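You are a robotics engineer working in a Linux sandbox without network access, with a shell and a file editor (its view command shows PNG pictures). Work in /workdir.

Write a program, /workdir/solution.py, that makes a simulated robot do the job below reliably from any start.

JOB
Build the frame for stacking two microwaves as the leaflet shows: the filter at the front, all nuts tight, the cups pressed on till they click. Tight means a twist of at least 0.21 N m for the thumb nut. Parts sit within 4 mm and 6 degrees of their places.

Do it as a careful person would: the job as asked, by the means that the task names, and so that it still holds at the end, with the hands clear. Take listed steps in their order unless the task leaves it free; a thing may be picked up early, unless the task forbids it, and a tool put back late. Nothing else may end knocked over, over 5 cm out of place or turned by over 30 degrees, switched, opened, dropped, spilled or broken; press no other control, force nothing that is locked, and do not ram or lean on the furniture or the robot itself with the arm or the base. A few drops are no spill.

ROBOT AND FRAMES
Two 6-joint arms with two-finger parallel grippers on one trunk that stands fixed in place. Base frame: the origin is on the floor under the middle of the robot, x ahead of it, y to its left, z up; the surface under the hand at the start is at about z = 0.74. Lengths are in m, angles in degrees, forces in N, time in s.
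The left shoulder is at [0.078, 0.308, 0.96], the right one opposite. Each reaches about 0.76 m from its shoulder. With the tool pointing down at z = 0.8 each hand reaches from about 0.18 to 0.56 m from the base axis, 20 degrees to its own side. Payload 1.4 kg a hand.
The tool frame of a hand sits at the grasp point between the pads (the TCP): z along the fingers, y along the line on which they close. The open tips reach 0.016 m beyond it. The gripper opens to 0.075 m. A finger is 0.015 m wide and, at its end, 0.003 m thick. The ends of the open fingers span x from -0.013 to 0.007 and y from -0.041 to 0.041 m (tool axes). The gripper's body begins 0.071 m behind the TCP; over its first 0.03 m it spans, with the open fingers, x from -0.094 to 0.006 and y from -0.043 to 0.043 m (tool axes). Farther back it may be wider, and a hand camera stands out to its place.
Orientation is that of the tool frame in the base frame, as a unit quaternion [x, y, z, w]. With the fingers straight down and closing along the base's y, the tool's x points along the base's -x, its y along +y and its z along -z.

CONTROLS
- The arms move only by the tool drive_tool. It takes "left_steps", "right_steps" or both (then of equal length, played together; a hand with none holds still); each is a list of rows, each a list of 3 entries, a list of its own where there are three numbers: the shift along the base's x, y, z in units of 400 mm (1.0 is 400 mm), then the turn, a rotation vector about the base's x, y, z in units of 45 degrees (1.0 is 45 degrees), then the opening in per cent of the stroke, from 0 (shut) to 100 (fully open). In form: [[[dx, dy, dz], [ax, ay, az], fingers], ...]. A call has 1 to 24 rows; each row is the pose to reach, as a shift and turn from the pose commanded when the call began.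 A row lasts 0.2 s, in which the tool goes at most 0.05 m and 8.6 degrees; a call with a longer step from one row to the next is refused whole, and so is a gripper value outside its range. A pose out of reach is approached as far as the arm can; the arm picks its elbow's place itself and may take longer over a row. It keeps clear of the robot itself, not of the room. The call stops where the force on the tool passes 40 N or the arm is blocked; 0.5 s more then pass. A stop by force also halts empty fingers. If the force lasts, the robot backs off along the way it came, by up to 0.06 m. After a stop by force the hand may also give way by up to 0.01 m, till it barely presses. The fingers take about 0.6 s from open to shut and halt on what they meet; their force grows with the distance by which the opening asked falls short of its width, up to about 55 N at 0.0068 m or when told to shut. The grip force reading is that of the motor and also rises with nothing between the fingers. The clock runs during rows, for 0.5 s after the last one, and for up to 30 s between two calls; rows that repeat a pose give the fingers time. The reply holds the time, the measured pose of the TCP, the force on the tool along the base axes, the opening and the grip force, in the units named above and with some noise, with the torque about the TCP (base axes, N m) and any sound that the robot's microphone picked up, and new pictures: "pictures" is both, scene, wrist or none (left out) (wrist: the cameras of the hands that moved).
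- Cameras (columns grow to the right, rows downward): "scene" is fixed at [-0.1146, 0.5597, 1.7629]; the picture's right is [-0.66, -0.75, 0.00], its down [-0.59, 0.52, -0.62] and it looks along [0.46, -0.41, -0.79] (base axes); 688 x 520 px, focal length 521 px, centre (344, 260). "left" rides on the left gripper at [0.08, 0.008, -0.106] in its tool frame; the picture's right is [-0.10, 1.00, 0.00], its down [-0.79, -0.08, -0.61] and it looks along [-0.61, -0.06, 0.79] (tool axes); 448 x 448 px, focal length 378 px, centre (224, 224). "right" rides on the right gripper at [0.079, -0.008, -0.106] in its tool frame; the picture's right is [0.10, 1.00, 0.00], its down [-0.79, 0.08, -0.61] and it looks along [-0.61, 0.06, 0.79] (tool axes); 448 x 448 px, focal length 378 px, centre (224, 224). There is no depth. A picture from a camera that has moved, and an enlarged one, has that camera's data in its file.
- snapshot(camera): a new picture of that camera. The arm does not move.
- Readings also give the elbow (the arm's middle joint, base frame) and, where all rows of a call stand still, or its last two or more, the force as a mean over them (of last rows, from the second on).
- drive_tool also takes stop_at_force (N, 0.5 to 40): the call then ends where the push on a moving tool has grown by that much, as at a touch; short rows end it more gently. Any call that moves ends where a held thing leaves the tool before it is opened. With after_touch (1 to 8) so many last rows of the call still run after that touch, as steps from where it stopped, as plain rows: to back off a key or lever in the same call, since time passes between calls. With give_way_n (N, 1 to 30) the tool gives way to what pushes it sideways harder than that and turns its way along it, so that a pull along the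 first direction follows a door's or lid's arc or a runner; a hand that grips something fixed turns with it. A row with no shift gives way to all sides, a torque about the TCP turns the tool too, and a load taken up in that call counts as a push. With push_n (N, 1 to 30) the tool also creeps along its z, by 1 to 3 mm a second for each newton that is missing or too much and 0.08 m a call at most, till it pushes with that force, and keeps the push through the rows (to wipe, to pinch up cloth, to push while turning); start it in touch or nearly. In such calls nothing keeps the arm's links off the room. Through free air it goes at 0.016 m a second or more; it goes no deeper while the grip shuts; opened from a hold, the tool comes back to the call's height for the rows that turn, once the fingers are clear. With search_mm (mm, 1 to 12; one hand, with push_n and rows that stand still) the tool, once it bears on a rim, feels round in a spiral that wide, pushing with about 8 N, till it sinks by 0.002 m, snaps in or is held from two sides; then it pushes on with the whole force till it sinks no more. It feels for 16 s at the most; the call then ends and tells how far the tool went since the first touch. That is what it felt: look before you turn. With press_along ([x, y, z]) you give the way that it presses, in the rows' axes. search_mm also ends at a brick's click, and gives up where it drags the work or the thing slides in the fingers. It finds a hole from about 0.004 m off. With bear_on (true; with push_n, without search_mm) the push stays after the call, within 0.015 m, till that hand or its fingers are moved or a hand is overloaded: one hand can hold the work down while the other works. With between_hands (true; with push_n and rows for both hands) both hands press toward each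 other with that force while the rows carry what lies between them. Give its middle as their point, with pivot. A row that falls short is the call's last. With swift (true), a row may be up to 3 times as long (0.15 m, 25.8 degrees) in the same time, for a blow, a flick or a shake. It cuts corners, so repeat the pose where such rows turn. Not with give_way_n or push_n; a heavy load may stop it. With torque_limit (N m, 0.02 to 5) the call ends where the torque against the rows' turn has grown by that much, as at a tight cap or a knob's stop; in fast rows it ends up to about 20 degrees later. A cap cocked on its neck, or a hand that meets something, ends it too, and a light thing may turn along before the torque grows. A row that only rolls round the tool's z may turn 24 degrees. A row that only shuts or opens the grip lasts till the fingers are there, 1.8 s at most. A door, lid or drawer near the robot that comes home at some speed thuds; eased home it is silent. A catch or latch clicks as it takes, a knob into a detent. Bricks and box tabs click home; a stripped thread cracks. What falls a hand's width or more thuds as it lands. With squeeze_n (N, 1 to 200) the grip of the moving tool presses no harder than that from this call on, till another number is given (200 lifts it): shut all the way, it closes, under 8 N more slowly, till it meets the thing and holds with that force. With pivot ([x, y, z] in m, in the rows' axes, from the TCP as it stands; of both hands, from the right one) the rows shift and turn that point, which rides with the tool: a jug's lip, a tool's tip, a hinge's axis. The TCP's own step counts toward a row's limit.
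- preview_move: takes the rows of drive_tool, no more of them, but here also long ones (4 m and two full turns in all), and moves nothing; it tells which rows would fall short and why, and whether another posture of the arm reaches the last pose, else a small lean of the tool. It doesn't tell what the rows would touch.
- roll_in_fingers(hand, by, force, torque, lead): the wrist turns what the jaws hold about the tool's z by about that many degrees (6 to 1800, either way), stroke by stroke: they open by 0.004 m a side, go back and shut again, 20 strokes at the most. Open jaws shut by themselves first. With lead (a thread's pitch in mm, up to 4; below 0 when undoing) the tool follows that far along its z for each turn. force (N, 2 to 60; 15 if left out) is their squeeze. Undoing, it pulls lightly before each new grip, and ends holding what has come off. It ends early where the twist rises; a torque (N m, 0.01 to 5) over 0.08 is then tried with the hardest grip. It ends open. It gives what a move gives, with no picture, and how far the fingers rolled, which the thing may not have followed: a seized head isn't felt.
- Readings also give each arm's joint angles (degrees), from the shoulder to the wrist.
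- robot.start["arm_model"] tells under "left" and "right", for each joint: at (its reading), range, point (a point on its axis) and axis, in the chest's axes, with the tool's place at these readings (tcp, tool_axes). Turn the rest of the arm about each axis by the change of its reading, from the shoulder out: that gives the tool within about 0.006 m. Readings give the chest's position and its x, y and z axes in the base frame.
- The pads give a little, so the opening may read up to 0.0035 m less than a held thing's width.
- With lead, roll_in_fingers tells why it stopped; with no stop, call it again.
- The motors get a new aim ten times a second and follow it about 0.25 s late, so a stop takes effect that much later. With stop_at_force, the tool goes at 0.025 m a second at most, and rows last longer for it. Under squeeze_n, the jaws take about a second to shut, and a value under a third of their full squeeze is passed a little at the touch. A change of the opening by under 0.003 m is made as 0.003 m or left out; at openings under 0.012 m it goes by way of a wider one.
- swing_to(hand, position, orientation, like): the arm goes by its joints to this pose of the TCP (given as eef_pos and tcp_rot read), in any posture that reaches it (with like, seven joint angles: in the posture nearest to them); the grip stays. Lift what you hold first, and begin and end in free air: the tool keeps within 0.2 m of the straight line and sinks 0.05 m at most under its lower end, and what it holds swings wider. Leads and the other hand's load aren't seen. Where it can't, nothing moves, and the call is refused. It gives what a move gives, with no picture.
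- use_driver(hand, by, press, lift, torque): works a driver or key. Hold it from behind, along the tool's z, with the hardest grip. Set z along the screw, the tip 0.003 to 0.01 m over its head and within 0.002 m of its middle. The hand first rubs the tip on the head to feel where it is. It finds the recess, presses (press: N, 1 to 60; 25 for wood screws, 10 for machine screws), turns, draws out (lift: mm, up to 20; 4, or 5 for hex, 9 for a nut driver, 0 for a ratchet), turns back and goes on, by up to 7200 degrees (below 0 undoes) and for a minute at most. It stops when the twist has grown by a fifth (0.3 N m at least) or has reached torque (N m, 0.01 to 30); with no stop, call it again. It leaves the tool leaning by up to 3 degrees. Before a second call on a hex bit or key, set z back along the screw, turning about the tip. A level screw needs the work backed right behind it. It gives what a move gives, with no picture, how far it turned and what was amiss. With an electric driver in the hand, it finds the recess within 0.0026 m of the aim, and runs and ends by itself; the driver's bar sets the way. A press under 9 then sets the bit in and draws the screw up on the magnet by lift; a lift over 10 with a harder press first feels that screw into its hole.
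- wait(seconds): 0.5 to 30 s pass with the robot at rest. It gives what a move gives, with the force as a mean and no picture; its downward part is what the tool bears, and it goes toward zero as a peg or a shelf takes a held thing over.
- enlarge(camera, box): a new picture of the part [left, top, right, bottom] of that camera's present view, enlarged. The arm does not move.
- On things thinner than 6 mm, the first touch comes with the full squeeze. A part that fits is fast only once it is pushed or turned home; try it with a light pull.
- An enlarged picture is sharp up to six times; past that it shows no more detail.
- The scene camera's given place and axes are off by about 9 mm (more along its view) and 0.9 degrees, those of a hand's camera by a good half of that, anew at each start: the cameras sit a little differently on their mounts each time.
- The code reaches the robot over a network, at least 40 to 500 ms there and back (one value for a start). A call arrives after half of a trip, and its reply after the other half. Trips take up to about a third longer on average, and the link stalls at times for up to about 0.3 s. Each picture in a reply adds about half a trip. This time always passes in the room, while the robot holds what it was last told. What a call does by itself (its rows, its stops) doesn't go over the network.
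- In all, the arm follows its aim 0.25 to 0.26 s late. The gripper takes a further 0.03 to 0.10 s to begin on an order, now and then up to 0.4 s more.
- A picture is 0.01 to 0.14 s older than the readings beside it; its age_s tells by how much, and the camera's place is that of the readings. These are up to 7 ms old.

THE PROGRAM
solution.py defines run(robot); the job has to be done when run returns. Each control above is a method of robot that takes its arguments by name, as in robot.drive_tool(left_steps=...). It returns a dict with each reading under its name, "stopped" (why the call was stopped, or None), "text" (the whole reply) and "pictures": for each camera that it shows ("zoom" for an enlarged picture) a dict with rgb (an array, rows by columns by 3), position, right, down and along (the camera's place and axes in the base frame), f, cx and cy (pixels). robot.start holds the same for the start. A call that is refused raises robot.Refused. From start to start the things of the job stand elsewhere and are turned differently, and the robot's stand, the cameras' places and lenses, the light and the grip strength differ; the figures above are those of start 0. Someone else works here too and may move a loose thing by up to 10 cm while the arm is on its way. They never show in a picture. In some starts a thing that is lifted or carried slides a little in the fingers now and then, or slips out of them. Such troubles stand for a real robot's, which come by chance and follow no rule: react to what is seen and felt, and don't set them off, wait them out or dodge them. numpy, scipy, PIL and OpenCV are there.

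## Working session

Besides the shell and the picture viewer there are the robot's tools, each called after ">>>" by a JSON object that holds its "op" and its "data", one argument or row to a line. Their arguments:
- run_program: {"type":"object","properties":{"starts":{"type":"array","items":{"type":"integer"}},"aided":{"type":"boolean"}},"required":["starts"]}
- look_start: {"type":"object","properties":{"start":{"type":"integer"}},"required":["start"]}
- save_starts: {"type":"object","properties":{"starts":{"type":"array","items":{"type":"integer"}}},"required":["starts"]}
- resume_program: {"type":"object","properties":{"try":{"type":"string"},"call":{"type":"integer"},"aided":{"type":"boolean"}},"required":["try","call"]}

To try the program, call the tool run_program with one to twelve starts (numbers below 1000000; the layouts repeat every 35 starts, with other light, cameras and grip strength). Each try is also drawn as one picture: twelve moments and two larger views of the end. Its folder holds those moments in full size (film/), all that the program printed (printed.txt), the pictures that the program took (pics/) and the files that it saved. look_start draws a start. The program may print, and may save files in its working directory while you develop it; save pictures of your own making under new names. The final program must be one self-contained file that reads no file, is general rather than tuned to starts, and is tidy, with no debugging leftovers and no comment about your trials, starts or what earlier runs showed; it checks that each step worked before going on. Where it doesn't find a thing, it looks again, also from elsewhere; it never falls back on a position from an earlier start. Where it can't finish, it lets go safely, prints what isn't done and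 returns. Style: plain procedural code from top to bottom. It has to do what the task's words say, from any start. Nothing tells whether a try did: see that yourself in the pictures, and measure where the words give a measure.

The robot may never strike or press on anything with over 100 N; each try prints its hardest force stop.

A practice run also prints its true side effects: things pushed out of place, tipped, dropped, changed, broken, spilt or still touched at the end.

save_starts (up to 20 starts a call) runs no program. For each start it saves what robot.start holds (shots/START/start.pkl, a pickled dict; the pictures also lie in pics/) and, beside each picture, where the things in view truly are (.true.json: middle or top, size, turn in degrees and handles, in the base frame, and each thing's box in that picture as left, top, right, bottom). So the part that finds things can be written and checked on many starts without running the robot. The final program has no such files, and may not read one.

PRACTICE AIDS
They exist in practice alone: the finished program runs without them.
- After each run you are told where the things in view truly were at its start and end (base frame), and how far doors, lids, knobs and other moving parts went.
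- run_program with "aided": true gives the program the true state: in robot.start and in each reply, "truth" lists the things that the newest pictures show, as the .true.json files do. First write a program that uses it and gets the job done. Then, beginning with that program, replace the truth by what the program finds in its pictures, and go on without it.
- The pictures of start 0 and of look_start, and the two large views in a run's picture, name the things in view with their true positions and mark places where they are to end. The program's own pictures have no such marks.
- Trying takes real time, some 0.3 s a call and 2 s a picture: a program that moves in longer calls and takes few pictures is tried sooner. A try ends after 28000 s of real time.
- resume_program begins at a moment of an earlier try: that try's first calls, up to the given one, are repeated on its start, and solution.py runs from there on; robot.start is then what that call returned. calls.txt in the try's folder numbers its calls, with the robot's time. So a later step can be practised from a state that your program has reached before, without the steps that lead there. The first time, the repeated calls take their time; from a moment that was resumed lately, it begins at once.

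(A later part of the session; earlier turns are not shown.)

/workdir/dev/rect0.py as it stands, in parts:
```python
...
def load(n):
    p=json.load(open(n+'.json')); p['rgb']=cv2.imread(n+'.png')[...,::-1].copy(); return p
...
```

```bash
cd /workdir; cat src/85_fitting*
```

```text
# ---------------------------------------------------------------- fitting a part to its place

# For each kind: the points that must meet their counterparts, how deep they go in, and how near they must be.
FIT = {
    'pillar': ([(0, 0, -25)], 8, 0.8), 'rail': ([(-130, 0, -5), (130, 0, -5)], 30, 1.0),
    'short vent': ([(-115, 0, -24), (115, 0, -24)], 50, 1.1), 'long vent': ([(-215, 0, -24), (215, 0, -24)], 50, 1.1),
    'filter': ([(-215, 0, -24), (215, 0, -24)], 50, 1.1),
    'nut': ([(0, 0, -7)], 12.5, 0.6), 'cup': ([(0, 0, -9)], 6, 0.7), 'stop': ([(0, 0, -24.5)], 9, 0.6),
}
GROOVE = 50 * MM
SPIRAL = np.linspace(0.1, 1, 21)
SHUT_TIP = np.array([-MM, 0, FINGERTIP])


def on_plate(name):
    return inverse(where('plate')) @ where(name)


def twin_of(name, place):
    """The one of a place's equivalent poses that a part is nearest to."""
    own = on_plate(name)
    return min((place @ twin for twin in TWINS[BODY[name]['kind']]), key=lambda pose: angle_between(pose, own))


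def key_points(name, place):
    """A part's key points in its own frame, whichever way round it goes to its place."""
    return moved(inverse(twin_of(name, place)) @ place, np.array(FIT[BODY[name]['kind']][0]) * MM)


def offsets(name, place):
    """How far a part's key points are from their places, in the plate's axes."""
    points = key_points(name, place)
    return moved(on_plate(name), points) - moved(twin_of(name, place), points)


def is_seated(name, place):
    askew = 15 if BODY[name]['kind'] == 'nut' else 5.5
    return bool(np.abs(offsets(name, place)).max() < 3.5 * MM and angle_between(on_plate(name), twin_of(name, place)) < askew)


def is_engaged(name, place):
    """Whether all key points of a part are in their counterparts."""
    off = offsets(name, place)
    return bool(off[:, 2].max() < (FIT[BODY[name]['kind']][1] - 3) * MM and np.abs(off[:, :2]).max() < 7 * MM)


def rub(robot, hand, middle, point, radius, force):
    """Feels round a tool pose in a spiral and back to it, while a point of the tool bears down with a force."""
    tools = [shift(radius * t * math.cos(18 * t), radius * t * math.sin(18 * t)) @ middle for t in SPIRAL] + [middle]
    forces = [(-0.4 * math.sin(18 * t), 0.4 * math.cos(18 * t), -1) for t in SPIRAL] + [-UP]
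    extras = [bearing(hand, point, force * np.array(way)) for way in forces]
    send(robot, hand, commands(hand, postures_for(hand, tools), 1.0, extras), 1)


def as_built(kind, place):
    """A place, but for a panel moved to where the grooves of its two pillars really are."""
    if kind not in PANELS:
        return place
    grooves = []
    for end in moved(place, np.array(FIT[kind][0]) * MM):
        stud = shift(*np.sign(end[:2]) * (0.13, 0.23), 0.028)
        pillar = min((name for name in things() if BODY[name]['kind'] == 'pillar'),
                     key=lambda name: np.linalg.norm((on_plate(name) - stud)[:3, 3]))
        grooves.append(moved(inverse(place) @ on_plate(pillar) @ inverse(twin_of(pillar, stud)), (*end[:2], 0.053)))
    x, y, _ = grooves[1] - grooves[0]
    return place @ shift(*np.mean(grooves, axis=0)[:2]) @ turn(2, math.atan2(y, x) / DEG)


def heights(robot, hand, place):
    """How high the held part's key points are over their places; a long part is looked at by the other hand."""
    name = ARM[hand]['held']
    if BODY[name]['kind'] not in COLOUR:
        measure_held(robot, hand, snapshot(robot, OTHER[hand]))
    dbg_log('at', (offsets(name, place) / MM).round(1).tolist(), ARM[hand]['force'])  #dbg
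    return offsets(name, place)[:, 2]


def held_points(hand, place):
    """The held part's key points in the tool's frame."""
    name = ARM[hand]['held']
    return moved(BODY[name]['pose'], key_points(name, place))


def bring_over(robot, hand, place, end):
    """Brings the held part to a little above where it meets its place, and measures it there."""
    depth = FIT[BODY[ARM[hand]['held']]['kind']][1]
    send(robot, hand, commands(hand, postures_for(hand, line(where(hand), tool_for(hand, end, (depth + 20) * MM), 0.01) + [
        tool_for(hand, end, (depth + height) * MM) for height in (17, 14, 11)]), 1.0), 1)
    measure_held(robot, hand)
    heights(robot, hand, place)


def goes_in(robot, hand, place, which=slice(None), back=LIFT):
    """Whether some key points of the held part are well below where they meet their counterparts."""
    depth = FIT[BODY[ARM[hand]['held']]['kind']][1] * MM
    enough = min(4 * MM, depth / 2)
    level = heights(robot, hand, place)[which].max() - depth
    if -enough - MM / 2 < level < -1.5 * MM:
        sink(robot, hand, 4 * MM, back)
        level = heights(robot, hand, place)[which].max() - depth
    return level < -enough


def feel_in(robot, hand, place, end):
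    """Lets the held part a few millimetres into its place, feeling round for it if need be; True if that worked."""
    name = ARM[hand]['held']
    _, depth, near = FIT[BODY[name]['kind']]
    bring_over(robot, hand, place, end)
    hover(robot, hand, tool_for(hand, end, (depth + 3) * MM), held_points(hand, place), near * MM)
    sink(robot, hand, offsets(name, place)[:, 2].max() + (6 - depth) * MM)
    for radius in (2 * MM, 4 * MM):
        if goes_in(robot, hand, place):
            return True
        rub(robot, hand, tool_for(hand, end, depth * MM), held_points(hand, place).mean(axis=0), radius, 2.5)
    return goes_in(robot, hand, place)


def steer(robot, hand, place, aim, index, aside):
    """Turns only the wrist, whose joints stick least, till an end of a panel is so far aside of its groove or drops into it."""
    arm = ARM[hand]
    name, axes = arm['held'], (where('plate') @ place)[:3, :3]
    for _ in range(6):
        points = moved(where(name), key_points(name, place))
        off = (points - moved(where('plate') @ aim, key_points(name, place))) @ axes[:, 1]
        error = aside - off[index]
        dbg_log('   steer', (off / MM).round(1), (offsets(name, place)[:, 2] / MM).round(1))  #dbg
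        if abs(error) < 0.6 * MM or offsets(name, place)[index, 2] < GROOVE - 2.5 * MM:
            return
        wanted = np.zeros((2, 3))
        wanted[:, 1] = np.clip(np.clip(off, -MM, MM) - off, -2 * MM, 2 * MM)
        wanted[index, 1] = math.copysign(np.clip(abs(error), 1.3 * MM, 2.5 * MM), error)
        twists = joint_twists(hand, true_frames(hand, true_joints(hand))).T[3:] * DEG
        rates = np.hstack([(twists[:, :3] + np.cross(twists[:, 3:], point)) @ axes * (0.4, 1, 0.4) for point in points])
        step = np.r_[0, 0, 0, np.linalg.solve(rates @ rates.T + np.eye(3) * (0.5 * MM) ** 2, rates @ wanted.ravel())]
        send(robot, hand, [arm_frames(hand, np.clip(arm_joints(hand, arm['command']) + step, LOW, HIGH))[6]], 1)


def rocking(hand, place, index):
    """The retreat that lifts one end of a held panel about the other."""
    hinge, end = moved(where(hand), held_points(hand, place)[[1 - index, index]])
    return about(hinge, np.zeros(3), RETREAT * np.cross(end - hinge, UP) / np.sum((end - hinge) ** 2))


def draw_in(robot, hand, place, aim, index, tries):
    """Moves a panel along itself till an end of it no longer reaches beyond the bottom of its groove."""
    name = ARM[hand]['held']
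    point = key_points(name, place)[index]
    outward = aim[:3, 0] * np.sign(point[0])
    for _ in range(tries):
        beyond = (moved(on_plate(name), point) - moved(aim, point)) @ outward
        dbg_log('   beyond %.1f' % (beyond / MM))  #dbg
        if beyond < -0.3 * MM:
            return
        sink(robot, hand, np.clip(beyond + MM, 1.5 * MM, 4 * MM), shift(*RETREAT * where('plate')[:3, :3] @ outward))


def find_groove(robot, hand, place, aim, index, back):
    """Lets one end of a panel down into its groove, sliding it to and fro on the pillar if it misses; True if that worked."""
    name = ARM[hand]['held']
    if offsets(name, place)[index, 2] > GROOVE + 6 * MM:
        sink(robot, hand, offsets(name, place)[index, 2] - GROOVE - 4 * MM, back)
    draw_in(robot, hand, place, aim, index, 3)
    steer(robot, hand, place, aim, index, 0.0)
    sink(robot, hand, max(0.0, offsets(name, place)[index, 2] - GROOVE + 6 * MM), back)
    for aside in (1.5, 2.5, 3.5, 4.5):
        if goes_in(robot, hand, place, index, back):
            return True
        other_depth = GROOVE - offsets(name, place)[1 - index, 2]
        if other_depth > 12 * MM:
            sink(robot, hand, 9 * MM - other_depth, rocking(hand, place, 1 - index))
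        draw_in(robot, hand, place, aim, index, 1)
        point = key_points(name, place)[index]
        off = (moved(on_plate(name), point) - moved(aim, point)) @ place[:3, 1]
        steer(robot, hand, place, aim, index, -math.copysign(aside * MM, off))
        sink(robot, hand, 1.5 * MM, back)
    return goes_in(robot, hand, place, index, back)


def watch(robot, hand, point):
    """Lets the other hand measure a held part near one of its points, and stay there."""
    name = ARM[hand]['held']
    view = look_from_shoulder(robot, OTHER[hand], moved(where(name), point * (0.8, 0, 0.8)), 0.27, name)
    if view:
        measure_held(robot, hand, view)


def second_opinion(robot, hand, place):
    """Whether the other hand sees a held small part in its place, in case the holder's posture is misjudged."""
    loosen(hand, np.diag(WANDER * 8) ** 2)
    watch(robot, hand, np.zeros(3))
    park(robot, OTHER[hand])
    return goes_in(robot, hand, place)


def far_end_first(hand, place):
    """The numbers of a held long part's ends, beginning with the one that is farther from the other hand's shoulder."""
    points = moved(where(hand), held_points(hand, place))
    return np.argsort(-np.linalg.norm(points - (0.06, 0.3 * SIDE[OTHER[hand]], 0.96), axis=1))


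def wedge_depth(end):
    """How far a panel that leans as in this pose goes into its grooves before it wedges."""
    return 4 * MM + 1.3 * MM / max(math.acos(min(1.0, abs(end[2, 2]))), 1e-3)


def thread_in(robot, hand, place, end):
    """Lets a panel into its grooves aslant: the far end short of its groove's bottom, then home, then the other end."""
    name = ARM[hand]['held']
    kind, points, deep = BODY[name]['kind'], key_points(name, place), min(10 * MM, wedge_depth(end) - MM)
    first, second = far_end_first(hand, place)
    watch(robot, hand, points[first])
    aim = as_built(kind, place) @ inverse(place) @ end
    low, high = moved(aim, points[[first, second]])
    length = np.linalg.norm(high - low)
    slanted = about(low, 2.2 * MM * (high - low) / length, np.cross(high - low, UP) * (deep + 7 * MM) / length ** 2) @ aim
    bring_over(robot, hand, place, slanted)
    hover(robot, hand, tool_for(hand, slanted, GROOVE + 6 * MM), [held_points(hand, place)[first]], 1.6 * MM, askew=0.7)
    if not find_groove(robot, hand, place, aim, first, LIFT):
        return False
    draw_in(robot, hand, place, aim, second, 2)
    sink(robot, hand, max(0.0, offsets(name, place)[first, 2] - GROOVE + deep))
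    watch(robot, hand, points[second])
    aim = as_built(kind, place) @ inverse(place) @ end
    return find_groove(robot, hand, place, aim, second, rocking(hand, place, second)) and is_engaged(name, place)


def settle(robot, hand, place, end):
    """Takes a part that has found its way in down to its seat, working it away from where it catches."""
    name, aside = ARM[hand]['held'], np.zeros(3)
    for radius in (1 * MM, 2 * MM, 3 * MM):
        if offsets(name, place)[:, 2].max() < 2.5 * MM or not is_engaged(name, place):
            break
        aside = np.clip(aside - 2 * offsets(name, place).mean(axis=0) * (1, 1, 0), -2 * radius, 2 * radius)
        rub(robot, hand, tool_for(hand, shift(*aside) @ end, 0), held_points(hand, place).mean(axis=0), radius, 2.5)
        heights(robot, hand, place)


def find_again(view, name):
    """Measures a part that has been let go near its place; True if it is found."""
    register(view)
    shifts = [STILL, spread(2, 2, 8, 3, 2, 2)]
    return track(view, name, shifts + [spread(5, 6, 20, 8, 5, 3)] * (BODY[name]['kind'] not in COLOUR))


def check_seat(robot, hand, name, place):
    """Whether a part is in its place, as a hand sees it from where it is or else from farther off; None if it is not found."""
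    found = hand and find_again(snapshot(robot, hand), name)
    dbg_log('SEATED?', name, found, (offsets(name, place) / MM).round(1).tolist(), angle_between(on_plate(name), twin_of(name, place)))  #dbg
    if not (found and is_seated(name, place)):
        worst = key_points(name, place)[np.argmax(np.linalg.norm(offsets(name, place), axis=1))]
        view = look_near(robot, moved(where(name), worst * (0.6, 0, 0)), 0.28, 0, name)
        found = view and find_again(view, name)
        dbg_log('SEATED??', name, found, (offsets(name, place) / MM).round(1).tolist(), angle_between(on_plate(name), twin_of(name, place)))  #dbg
    return is_seated(name, place) if found else None


def accept(name, place, seated):
    """Counts a part as built in if it is seated, and else as loose."""
    if not seated:
        attach(name, None)
        raise Setback('a %s does not sit in its place' % BODY[name]['kind'])
    loosen(name, spread(2, 2, 2, 1, 1, 0))
    assume(name, 'plate', twin_of(name, place), spread(0.7, 0.7, 0.2, 0.5, 0.3, 3))


def confirm(robot, hand, name, place):
    """Accepts a small part that rests in its place; a nut may have caught its thread higher up."""
    seated = check_seat(robot, hand, name, place)
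    if seated is False and BODY[name]['kind'] == 'nut' and is_engaged(name, place):
        place = place @ shift(z=offsets(name, place)[0, 2])
        seated = is_seated(name, place)
    accept(name, place, seated)


def fit_small(robot, hand, place, end):
    name = ARM[hand]['held']
    kind = BODY[name]['kind']
    move(robot, hand, tool_for(hand, end, RISE[kind]))
    measure_held(robot, hand)
    heading = math.atan2(*(inverse(where('plate')) @ where(hand + ' camera'))[1::-1, 2]) + RANDOM.normal(0, 0.7)
    aims = [shift(aside * math.cos(heading), aside * math.sin(heading)) @ end for aside in (0, 2 * MM, -2 * MM)]
    if not any(feel_in(robot, hand, place, aim) or second_opinion(robot, hand, place) for aim in aims):
        withdraw(robot, hand, RISE[kind])
        raise Setback('a %s does not go in' % kind)
    sink(robot, hand, offsets(name, place)[0, 2] + 3 * MM)
    settle(robot, hand, place, end)
    release(robot, hand, 'plate')
    confirm(robot, hand, name, place)
    return name


def pressing_pose(hand, name, spot):
    """The tool pose in which the shut fingertips bear best from above on a spot of a part."""
    point = shift(*moved(where(name), spot))
    choices = [(0.0, point @ pointing(yaw, tilt)) for yaw in range(-90, 91, 15) for tilt in range(-20, 56, 5)]
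    pose = best_pose(hand, choices, shift(*-SHUT_TIP) @ shift(z=-5 * MM), 0.0, bundle(fixtures(hand, [name], 0.0)), 0.03)[1]
    if pose is None:
        raise Setback('a %s is out of reach' % BODY[name]['kind'])
    return pose @ shift(*-SHUT_TIP)


def touch(robot, hand, name, spot):
    """Sets the shut fingertips down on a spot of a part; gives the tool's pose there."""
    set_grip(robot, hand, 0, 1, squeeze_n=30)
    if ARM[hand]['opening'] > 1.5 * MM:
        set_grip(robot, hand, ARM[hand]['opening'] + 0.012, 1)
        raise Setback('the fingers are not clear')
    move(robot, hand, shift(z=0.035) @ pressing_pose(hand, name, spot))
    register(snapshot(robot, hand))
    tool = pressing_pose(hand, name, spot)
    glide(robot, hand, shift(z=0.012) @ tool, 0.006)
    hover(robot, hand, shift(z=0.01) @ tool, [SHUT_TIP], 2 * MM, 3)
    sink(robot, hand, miss(hand, tool, SHUT_TIP)[2] + 4 * MM)
    return tool


def tamp(robot, name, place):
    """Presses down the higher end of a panel that is stuck aslant in its grooves; True if it is then seated."""
    end = key_points(name, place)[np.argmax(offsets(name, place)[:, 2])]
    spot = end * (0.75, 0, -1)
    hand = 'left' if moved(where(name), spot)[1] > 0 else 'right'
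    park(robot, OTHER[hand])
    touch(robot, hand, name, spot)
    for force in (3, 5, 5, 7, 7, 9):
        press(robot, hand, SHUT_TIP, -force * UP)
        if moved(inverse(where('plate')) @ where(hand), SHUT_TIP)[2] < 0.054:
            break
    relax(robot, hand)
    withdraw(robot, hand, 0.06)
    put_body(name, BODY[name]['kind'], 'plate', twin_of(name, place), spread(1.2, 0.7, 1, 0.7, 0.2, 0.2))
    return check_seat(robot, None, name, place)


def lower_long(robot, hand, place, end):
    """Lowers a long part that has found its way in as far as its lean and the hand's room allow; True if it stays in."""
    name = ARM[hand]['held']
    depth = FIT[BODY[name]['kind']][1] * MM
    scene, balls = bundle(fixtures(hand, floor=0.0)), tool_balls(ARM[hand]['opening'] + 0.012)
    height = max(0.0, depth - wedge_depth(end) - 3 * MM)
    while height < depth - 12 * MM and clearance(hand, postures_for(hand, [tool_for(hand, end, height)])[0], scene, balls) < 4 * MM:
        height += 4 * MM
    sink(robot, hand, offsets(name, place)[:, 2].mean() - height + 3 * MM)
    heights(robot, hand, place)
    if not height:
        settle(robot, hand, place, end)
    return is_engaged(name, place)


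def straighten(robot, hand, place):
    """Stands a panel that has turned in the fingers on the plate beside its place, so that it turns back."""
    arm = ARM[hand]
    name, planned = arm['held'], arm['planned']
    inward = -0.05 * place[:3, 3] * (1, 1, 0) / np.linalg.norm(place[:2, 3])
    spot = shift(*inward) @ shift(-0.015 * (BODY[name]['kind'] == 'short vent')) @ place
    end = best_pose(hand, goal_choices(name, spot), inverse(planned), 0.01, bundle(fixtures(hand, floor=0.0)), 0.1, slack=1.0)[1]
    if end is None:
        raise Setback('a %s cannot be straightened' % BODY[name]['kind'])
    tool = end @ inverse(planned)
    droop = where('plate')[2, 3] + 3 * MM - moved(tool @ BODY[name]['pose'], SHAPE[BODY[name]['kind']]['corners'])[:, 2].min()
    move(robot, hand, shift(z=droop + 0.06) @ tool)
    glide(robot, hand, shift(z=max(droop, 0.0) + 0.01) @ tool, 0.008)
    glide(robot, hand, shift(z=-0.012) @ tool, 0.003)
    put_body(name, BODY[name]['kind'], hand, planned, in_tool_axes(planned, spread(5, 0.5, 4, 1, 4, 0.5)))
    withdraw(robot, hand, 0.08)
    measure_held(robot, hand)


def fit_long(robot, hand, place, end):
    name = ARM[hand]['held']
    kind = BODY[name]['kind']
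    move(robot, hand, tool_for(hand, end, RISE[kind]))
    measure_held(robot, hand)
    for index in far_end_first(hand, place)[kind in PANELS:]:
        watch(robot, hand, key_points(name, place)[index])
    if not ((thread_in if kind in PANELS else feel_in)(robot, hand, place, end) and lower_long(robot, hand, place, end)):
        withdraw(robot, hand, RISE[kind] - offsets(name, place)[:, 2].min())
        raise Setback('a %s does not go in' % kind)
    release(robot, hand, 'plate')
    put_body(name, kind, 'plate', twin_of(name, place), spread(1.2, 0.7, 1, 0.7, 0.2, 0.2))
    for pillar in things():
        if BODY[pillar]['kind'] == 'pillar':
            loosen(pillar, spread(0.4, 0.4, 0, 0, 0, 1))
    seated = check_seat(robot, OTHER[hand], name, place)
    for _ in range(2):
        if seated is False and kind in PANELS and (np.abs(offsets(name, place)) < (0.005, 0.005, 0.045)).all():
            seated = tamp(robot, name, place)
    accept(name, place, seated)
    return name


def find(robot, kind, place):
    """The loose part of a kind that is nearest to a place; looks for those that are missing."""
    point = (where('plate') @ place)[:3, 3]
    if kind not in COLOUR:
        return find_long(robot, kind, place)
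    if kind in MISSED:
        spot = MISSED.pop(kind)[:3, 3].copy()
        spot[2] = TABLE + (0.075 if over_rails(spot) else 0.02)
        for distance, more_yaw in ((0.3, 0), (0.4, 50), (0.4, -50)):
            view = not all_known(kind) and look_near(robot, spot, distance, more_yaw)
            if view:
                register(view)
                review(view)
    for scatter in (0.03, 0.06):
        if not nearest(kind, point, math.inf if all_known(kind) else 0.9):
            for hand in sorted(SIDE, key=lambda hand: -SIDE[hand] * place[1, 3]):
                if any(all_known(kind) or nearest(kind, point, 0.9) for _ in views_of_table(robot, hand, scatter)):
                    break
    name = nearest(kind, point)
    if not name:
        raise Setback('no %s is to be found' % kind)
    return name


def find_long(robot, kind, place):
    usual = where('plate') @ place @ shift(y=-0.1 * np.sign((inverse(place)[:3, 3])[1]))
    name = None if kind in MISSED else nearest(kind, usual[:3, 3], 0.6)
    near = MISSED.pop(kind, usual)
    for attempt in range(3):
        name = name or search_long(robot, kind, near if attempt < 2 else usual, (0.2, 0.15, 40))
        if name and look_over(robot, name):
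            return name
        if name:
            near = where(name)
            forget(name)
        name = None
    raise Setback('no %s is to be found' % kind)
```

```bash
cd /workdir; grep -n "mass\|MASS" src/20_shapes.py | head; grep -h "grasp filter" runs/05[0-3]_*/log.txt | awk '{print}' | cut -c1-200 | tail -40; python3 - <<'EOF'
import glob, json
rows=[]
for f in sorted(glob.glob('/workdir/shots/*/'), key=lambda s:int(s.split('/')[-2])):
    js=glob.glob(f+'**/*scene*.true.json', recursive=True)
    if not js: continue
    d=json.load(open(js[0]))
    th=d if isinstance(d,list) else d.get('things',d)
    if not rows: print(str(th)[:600])
    rows.append(f)
print(len(rows))
EOF
```

```text
46:def shape(solids, edges=(), rounds=(), mass=0.0):
59:                corners=corners * MM, size=np.ptp(corners, axis=0).max() * MM, mass=mass,
85:    return shape([block((-20, 20), (-20, 20), (-25, 25))], edges, mass=0.05)
88:def panel_shape(length, mass, slots=()):
94:    return shape([block(*sides)], edges, mass=mass)
101:    return shape([block(*sides)] + [drum(x, 0, (5, 12), 4.5) for x in (-180, 180)], edges, mass=0.45)
108:                 [(0, 0, -2.5, 7, 14.4)], mass=0.02)
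113:    return shape([drum(0, 0, (-9, 9), 20)], edges, [(0, 0, -9, 9, 20)], mass=0.02)
119:    return shape([block(*rounded), block(*tongue)], block_edges(*rounded) + block_edges(*tongue), mass=0.02)
[333 620s] grasp filter 1 22 0.8 ('left', 'steep 9', 3, 'lean 0', array([ 2., -0., 18.]), array([ 67.,  50.,  76.,  48.,  83., -22.]))
[335 623s] grasp filter 1 22 1.7 ('left', 'steep 8', 3, 'lean 3', array([ 2., -0., 18.]), array([ 67.,  50.,  76.,  48.,  84., -22.]))
[371 755s] grasp filter 1 22 1.1 ('right', 'steep 15', 3, 'lean 0', array([ 4.,  0., 18.]), array([ 68.,  43.,  90.,  33.,  84., -18.]))
[374 764s] grasp filter 1 22 0.8 ('right', 'steep 15', 3, 'lean 0', array([ 4.,  0., 18.]), array([ 68.,  43.,  90.,  33.,  85., -18.]))
[322 593s] grasp filter 1 22 0.5 ('left', 'steep 0', 3, 'lean 0', array([ 0.,  0., 18.]), array([ 61.,  45.,  87.,  48.,  90., -26.]))
[324 598s] grasp filter 1 22 0.2 ('left', 'steep 1', 3, 'lean 0', array([ 0.,  0., 18.]), array([ 60.,  45.,  86.,  49.,  88., -27.]))
[348 630s] grasp filter 1 22 1.7 ('right', 'steep 8', 3, 'lean 3', array([ 2.,  0., 18.]), array([ 59.,  26., 120.,  30.,  83., -31.]))
[351 638s] grasp filter 1 22 1.4 ('right', 'steep 8', 3, 'lean 3', array([ 2.,  0., 18.]), array([ 59.,  26., 120.,  30.,  83., -31.]))
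[447 835s] grasp filter 1 22 0.6 ('left', 'steep 0', 3, 'lean 0', array([ 0.,  0., 18.]), array([ 59.,  36., 101.,  42.,  90., -33.]))
[449 839s] grasp filter 1 22 0.3 ('left', 'steep 0', 3, 'lean 0', array([ 0.,  0., 18.]), array([ 60.,  36., 101.,  42.,  90., -32.]))
[308 656s] grasp filter 1 22 3.6 ('left', 'steep 17', 3, 'lean 9', array([ 4.,  0., 23.]), array([ 50.,  15., 135.,  24.,  74., -38.]))
[310 662s] grasp filter 1 22 3.3 ('left', 'steep 17', 3, 'lean 9', array([ 4.,  0., 23.]), array([ 50.,  14., 135.,  25.,  73., -38.]))
[348 771s] grasp filter 1 22 2.2 ('right', 'steep 6', 3, 'lean 6', array([ 0.,  0., 18.]), array([ 55.,  24., 123.,  37.,  84., -33.]))
[351 781s] grasp filter 1 22 1.8 ('right', 'steep 6', 3, 'lean 6', array([ 0.,  0., 18.]), array([ 55.,  24., 123.,  37.,  84., -33.]))
[319 670s] grasp filter 1 22 11.2 ('left', 'steep 28', 3, 'lean 24', array([-151.,    0.,   68.]), array([ 46.,  22., 128.,  38.,  62., -45.]))
[321 678s] grasp filter 1 22 10.2 ('left', 'steep 28', 3, 'lean 21', array([-151.,    0.,   68.]), array([ 46.,  22., 127.,  40.,  62., -46.]))
[327 644s] grasp filter 1 22 2.9 ('left', 'steep 12', 3, 'lean 9', array([ 2., -0., 18.]), array([ 54.,  24., 124.,  32.,  78., -36.]))
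[329 648s] grasp filter 1 22 2.8 ('left', 'steep 12', 3, 'lean 9', array([ 2., -0., 18.]), array([ 55.,  24., 123.,  33.,  78., -36.]))
[485 1083s] grasp filter 1 22 0.9 ('right', 'steep 0', 3, 'lean 0', array([ 0.,  0., 18.]), array([ 61.,  30., 113.,  37.,  89., -26.]))
[488 1092s] grasp filter 1 22 0.6 ('right', 'steep 1', 3, 'lean 0', array([ 0.,  0., 18.]), array([ 61.,  30., 113.,  38.,  88., -27.]))
[320 631s] grasp filter 1 22 21.1 ('left', 'steep 65', 3, 'lean 45', array([-86.,   0., 155.]), array([ 37.,  32., 136.,   0.,  25., -24.]))
[322 640s] grasp filter 1 22 20.1 ('left', 'steep 63', 3, 'lean 42', array([-86.,   0., 155.]), array([ 39.,  30., 137.,  -6.,  28., -19.]))
[346 707s] grasp filter 1 22 2.6 ('right', 'steep 6', 3, 'lean 6', array([ 0.,  0., 18.]), array([ 64.,  38.,  99.,  45.,  84., -25.]))
[349 716s] grasp filter 1 22 2.7 ('right', 'steep 9', 3, 'lean 9', array([ 0.,  0., 18.]), array([ 63.,  40.,  96.,  48.,  81., -26.]))
[350 847s] grasp filter 1 22 3.3 ('left', 'steep 17', 3, 'lean 9', array([ 4.,  0., 18.]), array([ 64.,  38.,  97.,  36.,  75., -28.]))
[352 852s] grasp filter 1 22 2.6 ('left', 'steep 16', 3, 'lean 6', array([ 4.,  0., 23.]), array([ 64.,  37.,  99.,  35.,  77., -28.]))
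[363 749s] grasp filter 1 22 11.5 ('right', 'steep 32', 3, 'lean 24', array([116.,   0., -19.]), array([ 66.,  56.,  68.,  42.,  60., -12.]))
[365 759s] grasp filter 1 22 11.1 ('right', 'steep 32', 3, 'lean 24', array([116.,   0., -19.]), array([ 66.,  55.,  68.,  42.,  60., -12.]))
[387 797s] grasp filter 1 22 1.6 ('right', 'steep 4', 3, 'lean 0', array([ 0.,  0., 23.]), array([ 58.,  28., 115.,  40.,  87., -30.]))
[390 809s] grasp filter 1 22 0.8 ('right', 'steep 4', 3, 'lean 0', array([ 0.,  0., 18.]), array([ 57.,  29., 115.,  39.,  86., -30.]))
[351 695s] grasp filter 1 22 4.1 ('left', 'steep 19', 3, 'lean 12', array([ 4.,  0., 23.]), array([ 62.,  35., 103.,  35.,  72., -26.]))
[353 698s] grasp filter 1 22 3.9 ('left', 'steep 19', 3, 'lean 12', array([ 4.,  0., 23.]), array([ 62.,  35., 103.,  35.,  72., -26.]))
[429 765s] grasp filter 1 22 3.9 ('right', 'steep 9', 3, 'lean 9', array([ 0.,  0., 23.]), array([ 68.,  55.,  69.,  60.,  81., -18.]))
[431 771s] grasp filter 1 22 3.3 ('right', 'steep 9', 3, 'lean 9', array([ 0.,  0., 23.]), array([ 68.,  55.,  69.,  60.,  81., -18.]))
[331 735s] grasp filter 1 22 0.6 ('left', 'steep 0', 3, 'lean 0', array([ 0.,  0., 18.]), array([ 54.,  23., 124.,  33.,  90., -40.]))
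[333 741s] grasp filter 1 22 0.4 ('left', 'steep 1', 3, 'lean 0', array([ 0.,  0., 18.]), array([ 54.,  24., 124.,  34.,  89., -41.]))
[331 626s] grasp filter 1 22 0.6 ('left', 'steep 0', 3, 'lean 0', array([ 0.,  0., 18.]), array([ 60.,  37., 101.,  42.,  89., -33.]))
[333 630s] grasp filter 1 22 0.3 ('left', 'steep 0', 3, 'lean 0', array([ 0.,  0., 18.]), array([ 60.,  36., 101.,  42.,  89., -33.]))
[320 690s] grasp filter 1 22 3.4 ('left', 'steep 17', 3, 'lean 9', array([ 4.,  0., 23.]), array([ 50.,  15., 135.,  25.,  74., -38.]))
[322 696s] grasp filter 1 22 3.4 ('left', 'steep 17', 3, 'lean 9', array([ 4.,  0., 23.]), array([ 50.,  14., 135.,  25.,  73., -38.]))
[{'name': 'stacking plate', 'centre': [0.495, 0.01, 0.781], 'size': [0.52, 0.32, 0.083], 'yaw': -89.0, 'tilt': 0, 'foot_top_z': [0.74, 0.823], 'box': [247, 163, 460, 360]}, {'name': 'air filter', 'centre': [0.263, 0.022, 0.772], 'size': [0.43, 0.003, 0.048], 'yaw': -94.0, 'tilt': 0, 'foot_top_z': [0.748, 0.796], 'box': [333, 258, 477, 368]}, {'name': 'short vent panel', 'centre': [0.488, 0.4, 0.772], 'size': [0.23, 0.003, 0.048], 'yaw': 0.0, 'tilt': 0, 'foot_top_z': [0.748, 0.796], 'box': [182, 301, 245, 383]}, {'name': 'top rail', 'centre': [0.497, 0.325, 0.768], 'size': [0.045, 0.437, 0.017]
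20
```

```bash
cd /workdir; grep -n "panel_shape(" src/20_shapes.py; grep -n "grasp filter 1 22 \(1[01]\|2[01]\)\." runs/05[0-3]_*/log.txt | cut -c1-60; ls shots; python3 - <<'EOF'
import glob, json
for f in sorted(glob.glob('/workdir/shots/*/'), key=lambda s:int(s.split('/')[-2])):
    js=glob.glob(f+'**/*scene*.true.json', recursive=True)
    if not js: continue
    d=json.load(open(js[0]))
    th=d if isinstance(d,list) else d.get('things',d)
    print(f.split('/')[-2], [(t['name'][:9],t['centre'][:2],t['yaw']) for t in th if t['name'] in ('stacking plate','air filter') or 'long' in t['name']])
EOF
```

```text
88:def panel_shape(length, mass, slots=()):
124:    'plate': plate_shape(), 'pillar': pillar_shape(), 'rail': rail_shape(), 'filter': panel_shape(430, 0.07),
125:    'short vent': panel_shape(230, 0.15, range(-80, 81, 20)), 'long vent': panel_shape(430, 0.28, range(-180, 181, 20)),
runs/050_start41/log.txt:410:[318 672s] grasp filter 1 22 11
runs/052_start51/log.txt:398:[319 670s] grasp filter 1 22 11
runs/052_start51/log.txt:401:[321 678s] grasp filter 1 22 10
runs/053_start21/log.txt:394:[320 631s] grasp filter 1 22 21
runs/053_start21/log.txt:400:[322 640s] grasp filter 1 22 20
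runs/053_start25/log.txt:412:[363 749s] grasp filter 1 22 11
runs/053_start25/log.txt:417:[365 759s] grasp filter 1 22 11
0
1
10
11
12
13
14
15
16
17
18
19
2
3
4
5
6
7
8
9
0 [('stacking ', [0.495, 0.01], -89.0), ('air filte', [0.263, 0.022], -94.0), ('long vent', [0.706, -0.015], -93.0)]
1 [('stacking ', [0.438, 0.003], -86.0), ('air filte', [0.215, 0.063], -95.0), ('long vent', [0.662, -0.039], -92.0)]
2 [('stacking ', [0.449, -0.008], -90.0), ('air filte', [0.212, -0.106], -91.0), ('long vent', [0.666, 0.004], -80.0)]
3 [('stacking ', [0.45, 0.118], -91.0), ('air filte', [0.217, 0.097], -94.0), ('long vent', [0.67, 0.14], -89.0)]
4 [('stacking ', [0.425, -0.01], -89.0), ('air filte', [0.223, -0.045], -92.0), ('long vent', [0.67, -0.067], -85.0)]
5 [('stacking ', [0.45, 0.091], -89.0), ('air filte', [0.223, 0.111], -95.0), ('long vent', [0.68, 0.054], -83.0)]
6 [('stacking ', [0.412, 0.018], -90.0), ('air filte', [0.182, 0.015], -88.0), ('long vent', [0.625, 0.003], -92.0)]
7 [('stacking ', [0.394, 0.052], -87.0), ('air filte', [0.185, 0.109], -89.0), ('long vent', [0.639, 0.078], -93.0)]
8 [('stacking ', [0.477, 0.05], -89.0), ('air filte', [0.272, -0.027], -87.0), ('long vent', [0.713, 0.064], -89.0)]
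9 [('stacking ', [0.45, 0.002], -93.0), ('air filte', [0.228, -0.063], -82.0), ('long vent', [0.668, -0.047], -84.0)]
10 [('stacking ', [0.45, 0.002], -88.0), ('air filte', [0.212, -0.039], -89.0), ('long vent', [0.674, -0.001], -89.0)]
11 [('stacking ', [0.435, -0.005], -91.0), ('air filte', [0.23, 0.014], -92.0), ('long vent', [0.636, -0.024], -90.0)]
12 [('stacking ', [0.49, 0.092], -88.0), ('air filte', [0.267, 0.011], -92.0), ('long vent', [0.717, 0.067], -92.0)]
13 [('stacking ', [0.441, 0.005], -88.0), ('air filte', [0.23, 0.049], -85.0), ('long vent', [0.655, 0.022], -89.0)]
14 [('stacking ', [0.43, 0.112], -92.0), ('air filte', [0.205, 0.096], -89.0), ('long vent', [0.638, 0.145], -94.0)]
15 [('stacking ', [0.429, -0.091], -92.0), ('air filte', [0.208, -0.093], -92.0), ('long vent', [0.668, -0.094], -97.0)]
16 [('stacking ', [0.374, -0.004], -91.0), ('air filte', [0.175, -0.062], -93.0), ('long vent', [0.613, -0.015], -84.0)]
17 [('stacking ', [0.434, 0.096], -92.0), ('air filte', [0.206, 0.058], -91.0), ('long vent', [0.665, 0.08], -89.0)]
18 [('stacking ', [0.399, -0.037], -89.0), ('long vent', [0.624, -0.007], -92.0)]
19 [('stacking ', [0.449, -0.041], -88.0), ('air filte', [0.216, -0.039], -92.0), ('long vent', [0.678, -0.009], -90.0)]
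```

>>> {"op": "save_starts", "data": {
  "starts": [20,21,22,23,24,25,26,27,28,29,30,31,32,33,34]
}}

```text
shots/20: start.pkl, pics/000_scene.true.json, pics/000_right.true.json, pics/000_left.true.json
shots/21: start.pkl, pics/000_scene.true.json, pics/000_right.true.json, pics/000_left.true.json
shots/22: start.pkl, pics/000_scene.true.json, pics/000_right.true.json, pics/000_left.true.json
shots/23: start.pkl, pics/000_scene.true.json, pics/000_right.true.json, pics/000_left.true.json
shots/24: start.pkl, pics/000_scene.true.json, pics/000_right.true.json, pics/000_left.true.json
shots/25: start.pkl, pics/000_scene.true.json, pics/000_right.true.json, pics/000_left.true.json
shots/26: start.pkl, pics/000_scene.true.json, pics/000_right.true.json, pics/000_left.true.json
shots/27: start.pkl, pics/000_scene.true.json, pics/000_right.true.json, pics/000_left.true.json
shots/28: start.pkl, pics/000_scene.true.json, pics/000_right.true.json, pics/000_left.true.json
shots/29: start.pkl, pics/000_scene.true.json, pics/000_right.true.json, pics/000_left.true.json
shots/30: start.pkl, pics/000_scene.true.json, pics/000_right.true.json, pics/000_left.true.json
shots/31: start.pkl, pics/000_scene.true.json, pics/000_right.true.json, pics/000_left.true.json
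shots/32: start.pkl, pics/000_scene.true.json, pics/000_right.true.json, pics/000_left.true.json
shots/33: start.pkl, pics/000_scene.true.json, pics/000_right.true.json, pics/000_left.true.json
shots/34: start.pkl, pics/000_scene.true.json, pics/000_right.true.json, pics/000_left.true.json
```

```bash
cd /workdir; python3 - <<'EOF'
import glob, json
for s in range(20,35):
    js=glob.glob('/workdir/shots/%d/**/*scene*.true.json'%s, recursive=True)
    if not js: continue
    d=json.load(open(js[0]))
    th=d if isinstance(d,list) else d.get('things',d)
    print(s, [(t['name'][:9],t['centre'][:2],t['yaw']) for t in th if t['name'] in ('stacking plate','air filter') or 'long' in t['name']])
EOF
grep -n "grasp long" runs/05[2-3]_*/log.txt | cut -c1-190 | tail -50; git -C /workdir status 2>/dev/null | head -3; diff -rq src /tmp/src053
```

```text
20 [('stacking ', [0.496, -0.061], -87.0), ('air filte', [0.268, -0.06], -92.0), ('long vent', [0.714, 0.069], -90.0)]
21 [('stacking ', [0.4, -0.092], -91.0), ('long vent', [0.625, -0.183], -99.0)]
22 [('stacking ', [0.456, -0.037], -89.0), ('air filte', [0.217, 0.012], -91.0), ('long vent', [0.665, -0.075], -84.0)]
23 [('stacking ', [0.429, -0.112], -90.0), ('air filte', [0.21, -0.068], -94.0), ('long vent', [0.636, -0.047], -91.0)]
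24 [('stacking ', [0.396, -0.049], -88.0), ('long vent', [0.614, -0.083], -92.0)]
25 [('stacking ', [0.4, 0.05], -89.0), ('long vent', [0.605, 0.072], -86.0)]
26 [('stacking ', [0.43, 0.018], -90.0), ('air filte', [0.207, -0.067], -93.0), ('long vent', [0.625, -0.015], -90.0)]
27 [('stacking ', [0.451, 0.005], -92.0), ('air filte', [0.203, -0.042], -91.0), ('long vent', [0.666, -0.015], -86.0)]
28 [('stacking ', [0.431, 0.048], -87.0), ('air filte', [0.213, 0.096], -95.0), ('long vent', [0.688, 0.13], -88.0)]
29 [('stacking ', [0.443, 0.104], -89.0), ('air filte', [0.235, 0.095], -94.0), ('long vent', [0.65, 0.168], -85.0)]
30 [('stacking ', [0.445, -0.103], -89.0), ('air filte', [0.223, -0.071], -93.0), ('long vent', [0.659, -0.142], -83.0)]
31 [('stacking ', [0.453, 0.005], -90.0), ('air filte', [0.25, 0.04], -92.0), ('long vent', [0.678, 0.099], -87.0)]
32 [('stacking ', [0.505, 0.057], -91.0), ('air filte', [0.268, -0.008], -97.0), ('long vent', [0.73, 0.114], -82.0)]
33 [('stacking ', [0.445, 0.012], -91.0), ('air filte', [0.217, -0.032], -93.0), ('long vent', [0.657, 0.007], -82.0)]
34 [('stacking ', [0.468, 0.064], -90.0), ('air filte', [0.265, 0.084], -85.0), ('long vent', [0.711, 0.029], -97.0)]
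runs/053_start20/log.txt:297:[313 617s] grasp long vent 1 22 inf None
runs/053_start20/log.txt:304:[331 653s] grasp long vent 1 22 inf None
runs/053_start20/log.txt:307:[333 656s] grasp long vent 1 22 inf None
runs/053_start20/log.txt:312:[335 658s] grasp long vent 1 22 inf None
runs/053_start20/log.txt:319:[353 694s] grasp long vent 1 22 inf None
runs/053_start20/log.txt:322:[355 697s] grasp long vent 1 22 inf None
runs/053_start20/log.txt:326:[357 700s] grasp long vent 1 22 inf None
runs/053_start20/log.txt:333:[375 735s] grasp long vent 1 22 inf None
runs/053_start20/log.txt:336:[377 738s] grasp long vent 1 22 inf None
runs/053_start20/log.txt:340:[379 741s] grasp long vent 1 22 inf None
runs/053_start20/log.txt:347:[397 776s] grasp long vent 1 22 inf None
runs/053_start20/log.txt:350:[399 779s] grasp long vent 1 22 inf None
runs/053_start20/log.txt:354:[401 782s] grasp long vent 1 22 inf None
runs/053_start20/log.txt:361:[419 818s] grasp long vent 1 22 inf None
runs/053_start20/log.txt:364:[421 821s] grasp long vent 1 22 inf None
runs/053_start20/log.txt:368:[423 824s] grasp long vent 1 22 inf None
runs/053_start20/log.txt:375:[441 860s] grasp long vent 1 22 inf None
runs/053_start20/log.txt:378:[443 863s] grasp long vent 1 22 inf None
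runs/053_start20/log.txt:382:[445 866s] grasp long vent 1 22 inf None
runs/053_start20/log.txt:389:[463 902s] grasp long vent 1 22 inf None
runs/053_start20/log.txt:392:[465 905s] grasp long vent 1 22 inf None
runs/053_start20/log.txt:396:[467 908s] grasp long vent 1 22 inf None
runs/053_start20/log.txt:403:[485 943s] grasp long vent 1 22 inf None
runs/053_start20/log.txt:406:[487 946s] grasp long vent 1 22 inf None
runs/053_start20/log.txt:410:[489 949s] grasp long vent 1 22 inf None
runs/053_start20/log.txt:417:[507 985s] grasp long vent 1 22 inf None
runs/053_start20/log.txt:420:[509 988s] grasp long vent 1 22 inf None
runs/053_start20/log.txt:424:[511 991s] grasp long vent 1 22 inf None
runs/053_start21/log.txt:158:[166 338s] grasp long vent 1 22 4.5 ('right', 'steep 25', 3, 'lean 9', array([-5.,  0., 18.]), array([  2.,  69.,  49.,  50.,  69., 101.]))
runs/053_start21/log.txt:160:[168 344s] grasp long vent 1 22 3.6 ('right', 'steep 19', 3, 'lean 9', array([-4.,  0., 18.]), array([  4.,  67.,  50.,  50.,  77., 103.]))
runs/053_start22/log.txt:186:[190 402s] grasp long vent 1 22 12.3 ('right', 'steep 42', 3, 'lean 30', array([-7.,  0., 23.]), array([ 9., 75., 47., 28., 62., 93.]))
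runs/053_start22/log.txt:188:[193 411s] grasp long vent 1 22 12.1 ('right', 'steep 42', 3, 'lean 30', array([-7.,  0., 23.]), array([ 9., 75., 46., 28., 61., 93.]))
runs/053_start23/log.txt:188:[186 477s] grasp long vent 1 22 5.8 ('right', 'steep 34', 3, 'lean 15', array([-7., -0., 18.]), array([ 15.,  71.,  50.,  36.,  65., 107.]))
runs/053_start23/log.txt:190:[189 487s] grasp long vent 1 22 5.7 ('right', 'steep 34', 3, 'lean 15', array([-7., -0., 18.]), array([ 15.,  71.,  49.,  37.,  65., 107.]))
runs/053_start25/log.txt:164:[173 375s] grasp long vent 1 22 3.1 ('left', 'steep 30', 3, 'lean 3', array([-7.,  0., 18.]), array([ 12.,  70.,  52.,  47.,  62., 107.]))
runs/053_start25/log.txt:166:[175 381s] grasp long vent 1 22 3.2 ('left', 'steep 30', 3, 'lean 3', array([-7.,  0., 18.]), array([ 12.,  72.,  47.,  49.,  63., 107.]))
runs/053_start25/log.txt:180:[203 441s] grasp long vent 1 22 3.8 ('left', 'steep 31', 3, 'lean 6', array([-7.,  0., 18.]), array([ 12.,  70.,  52.,  43.,  63., 106.]))
runs/053_start25/log.txt:182:[205 446s] grasp long vent 1 22 5.1 ('left', 'steep 28', 3, 'lean 12', array([-7.,  0., 18.]), array([ 13.,  70.,  51.,  44.,  67., 107.]))
runs/053_start26/log.txt:192:[183 396s] grasp long vent 1 22 6.4 ('left', 'steep 32', 3, 'lean 12', array([-7.,  0., 23.]), array([ 21.,  71.,  48.,  40.,  66., 112.]))
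runs/053_start26/log.txt:194:[185 402s] grasp long vent 1 22 6.1 ('left', 'steep 33', 3, 'lean 12', array([-7.,  0., 18.]), array([ 21.,  71.,  48.,  38.,  68., 111.]))
runs/053_start27/log.txt:197:[201 413s] grasp long vent 1 22 12.6 ('right', 'steep 42', 3, 'lean 30', array([-7.,  0., 23.]), array([ 17.,  76.,  45.,  23.,  67., 102.]))
runs/053_start27/log.txt:199:[204 422s] grasp long vent 1 22 13.1 ('right', 'steep 42', 3, 'lean 33', array([-7.,  0., 23.]), array([ 17.,  76.,  45.,  22.,  67., 102.]))
runs/053_start28/log.txt:191:[213 416s] grasp long vent 1 22 9.2 ('left', 'steep 31', 3, 'lean 27', array([-4.,  0., 18.]), array([  9.,  71.,  49.,  32.,  80., 100.]))
runs/053_start28/log.txt:193:[215 421s] grasp long vent 1 22 8.9 ('left', 'steep 31', 3, 'lean 27', array([-4.,  0., 18.]), array([  9.,  70.,  50.,  31.,  80., 100.]))
runs/053_start29/log.txt:180:[189 439s] grasp long vent 1 22 8.4 ('left', 'steep 30', 3, 'lean 21', array([-5.,  0., 18.]), array([ 3., 70., 49., 38., 71., 98.]))
runs/053_start29/log.txt:182:[191 444s] grasp long vent 1 22 8.1 ('left', 'steep 30', 3, 'lean 21', array([-5.,  0., 18.]), array([ 3., 70., 50., 37., 71., 98.]))
runs/053_start47/log.txt:177:[169 347s] grasp long vent 1 22 16.1 ('left', 'steep 44', 3, 'lean 42', array([-4.,  0., 23.]), array([ 14.,  73.,  49.,  15.,  83., 100.]))
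runs/053_start47/log.txt:179:[171 352s] grasp long vent 1 22 15.9 ('left', 'steep 44', 3, 'lean 42', array([-4.,  0., 23.]), array([14., 73., 49., 15., 83., 99.]))
runs/053_start49/log.txt:172:[173 383s] grasp long vent 1 22 7.4 ('left', 'steep 26', 3, 'lean 21', array([-4.,  0., 18.]), array([ 8., 65., 55., 37., 76., 94.]))
runs/053_start49/log.txt:174:[175 388s] grasp long vent 1 22 7.4 ('left', 'steep 25', 3, 'lean 21', array([-4.,  0., 18.]), array([ 8., 67., 50., 41., 76., 94.]))
Files src/50_motion.py and /tmp/src053/50_motion.py differ
```

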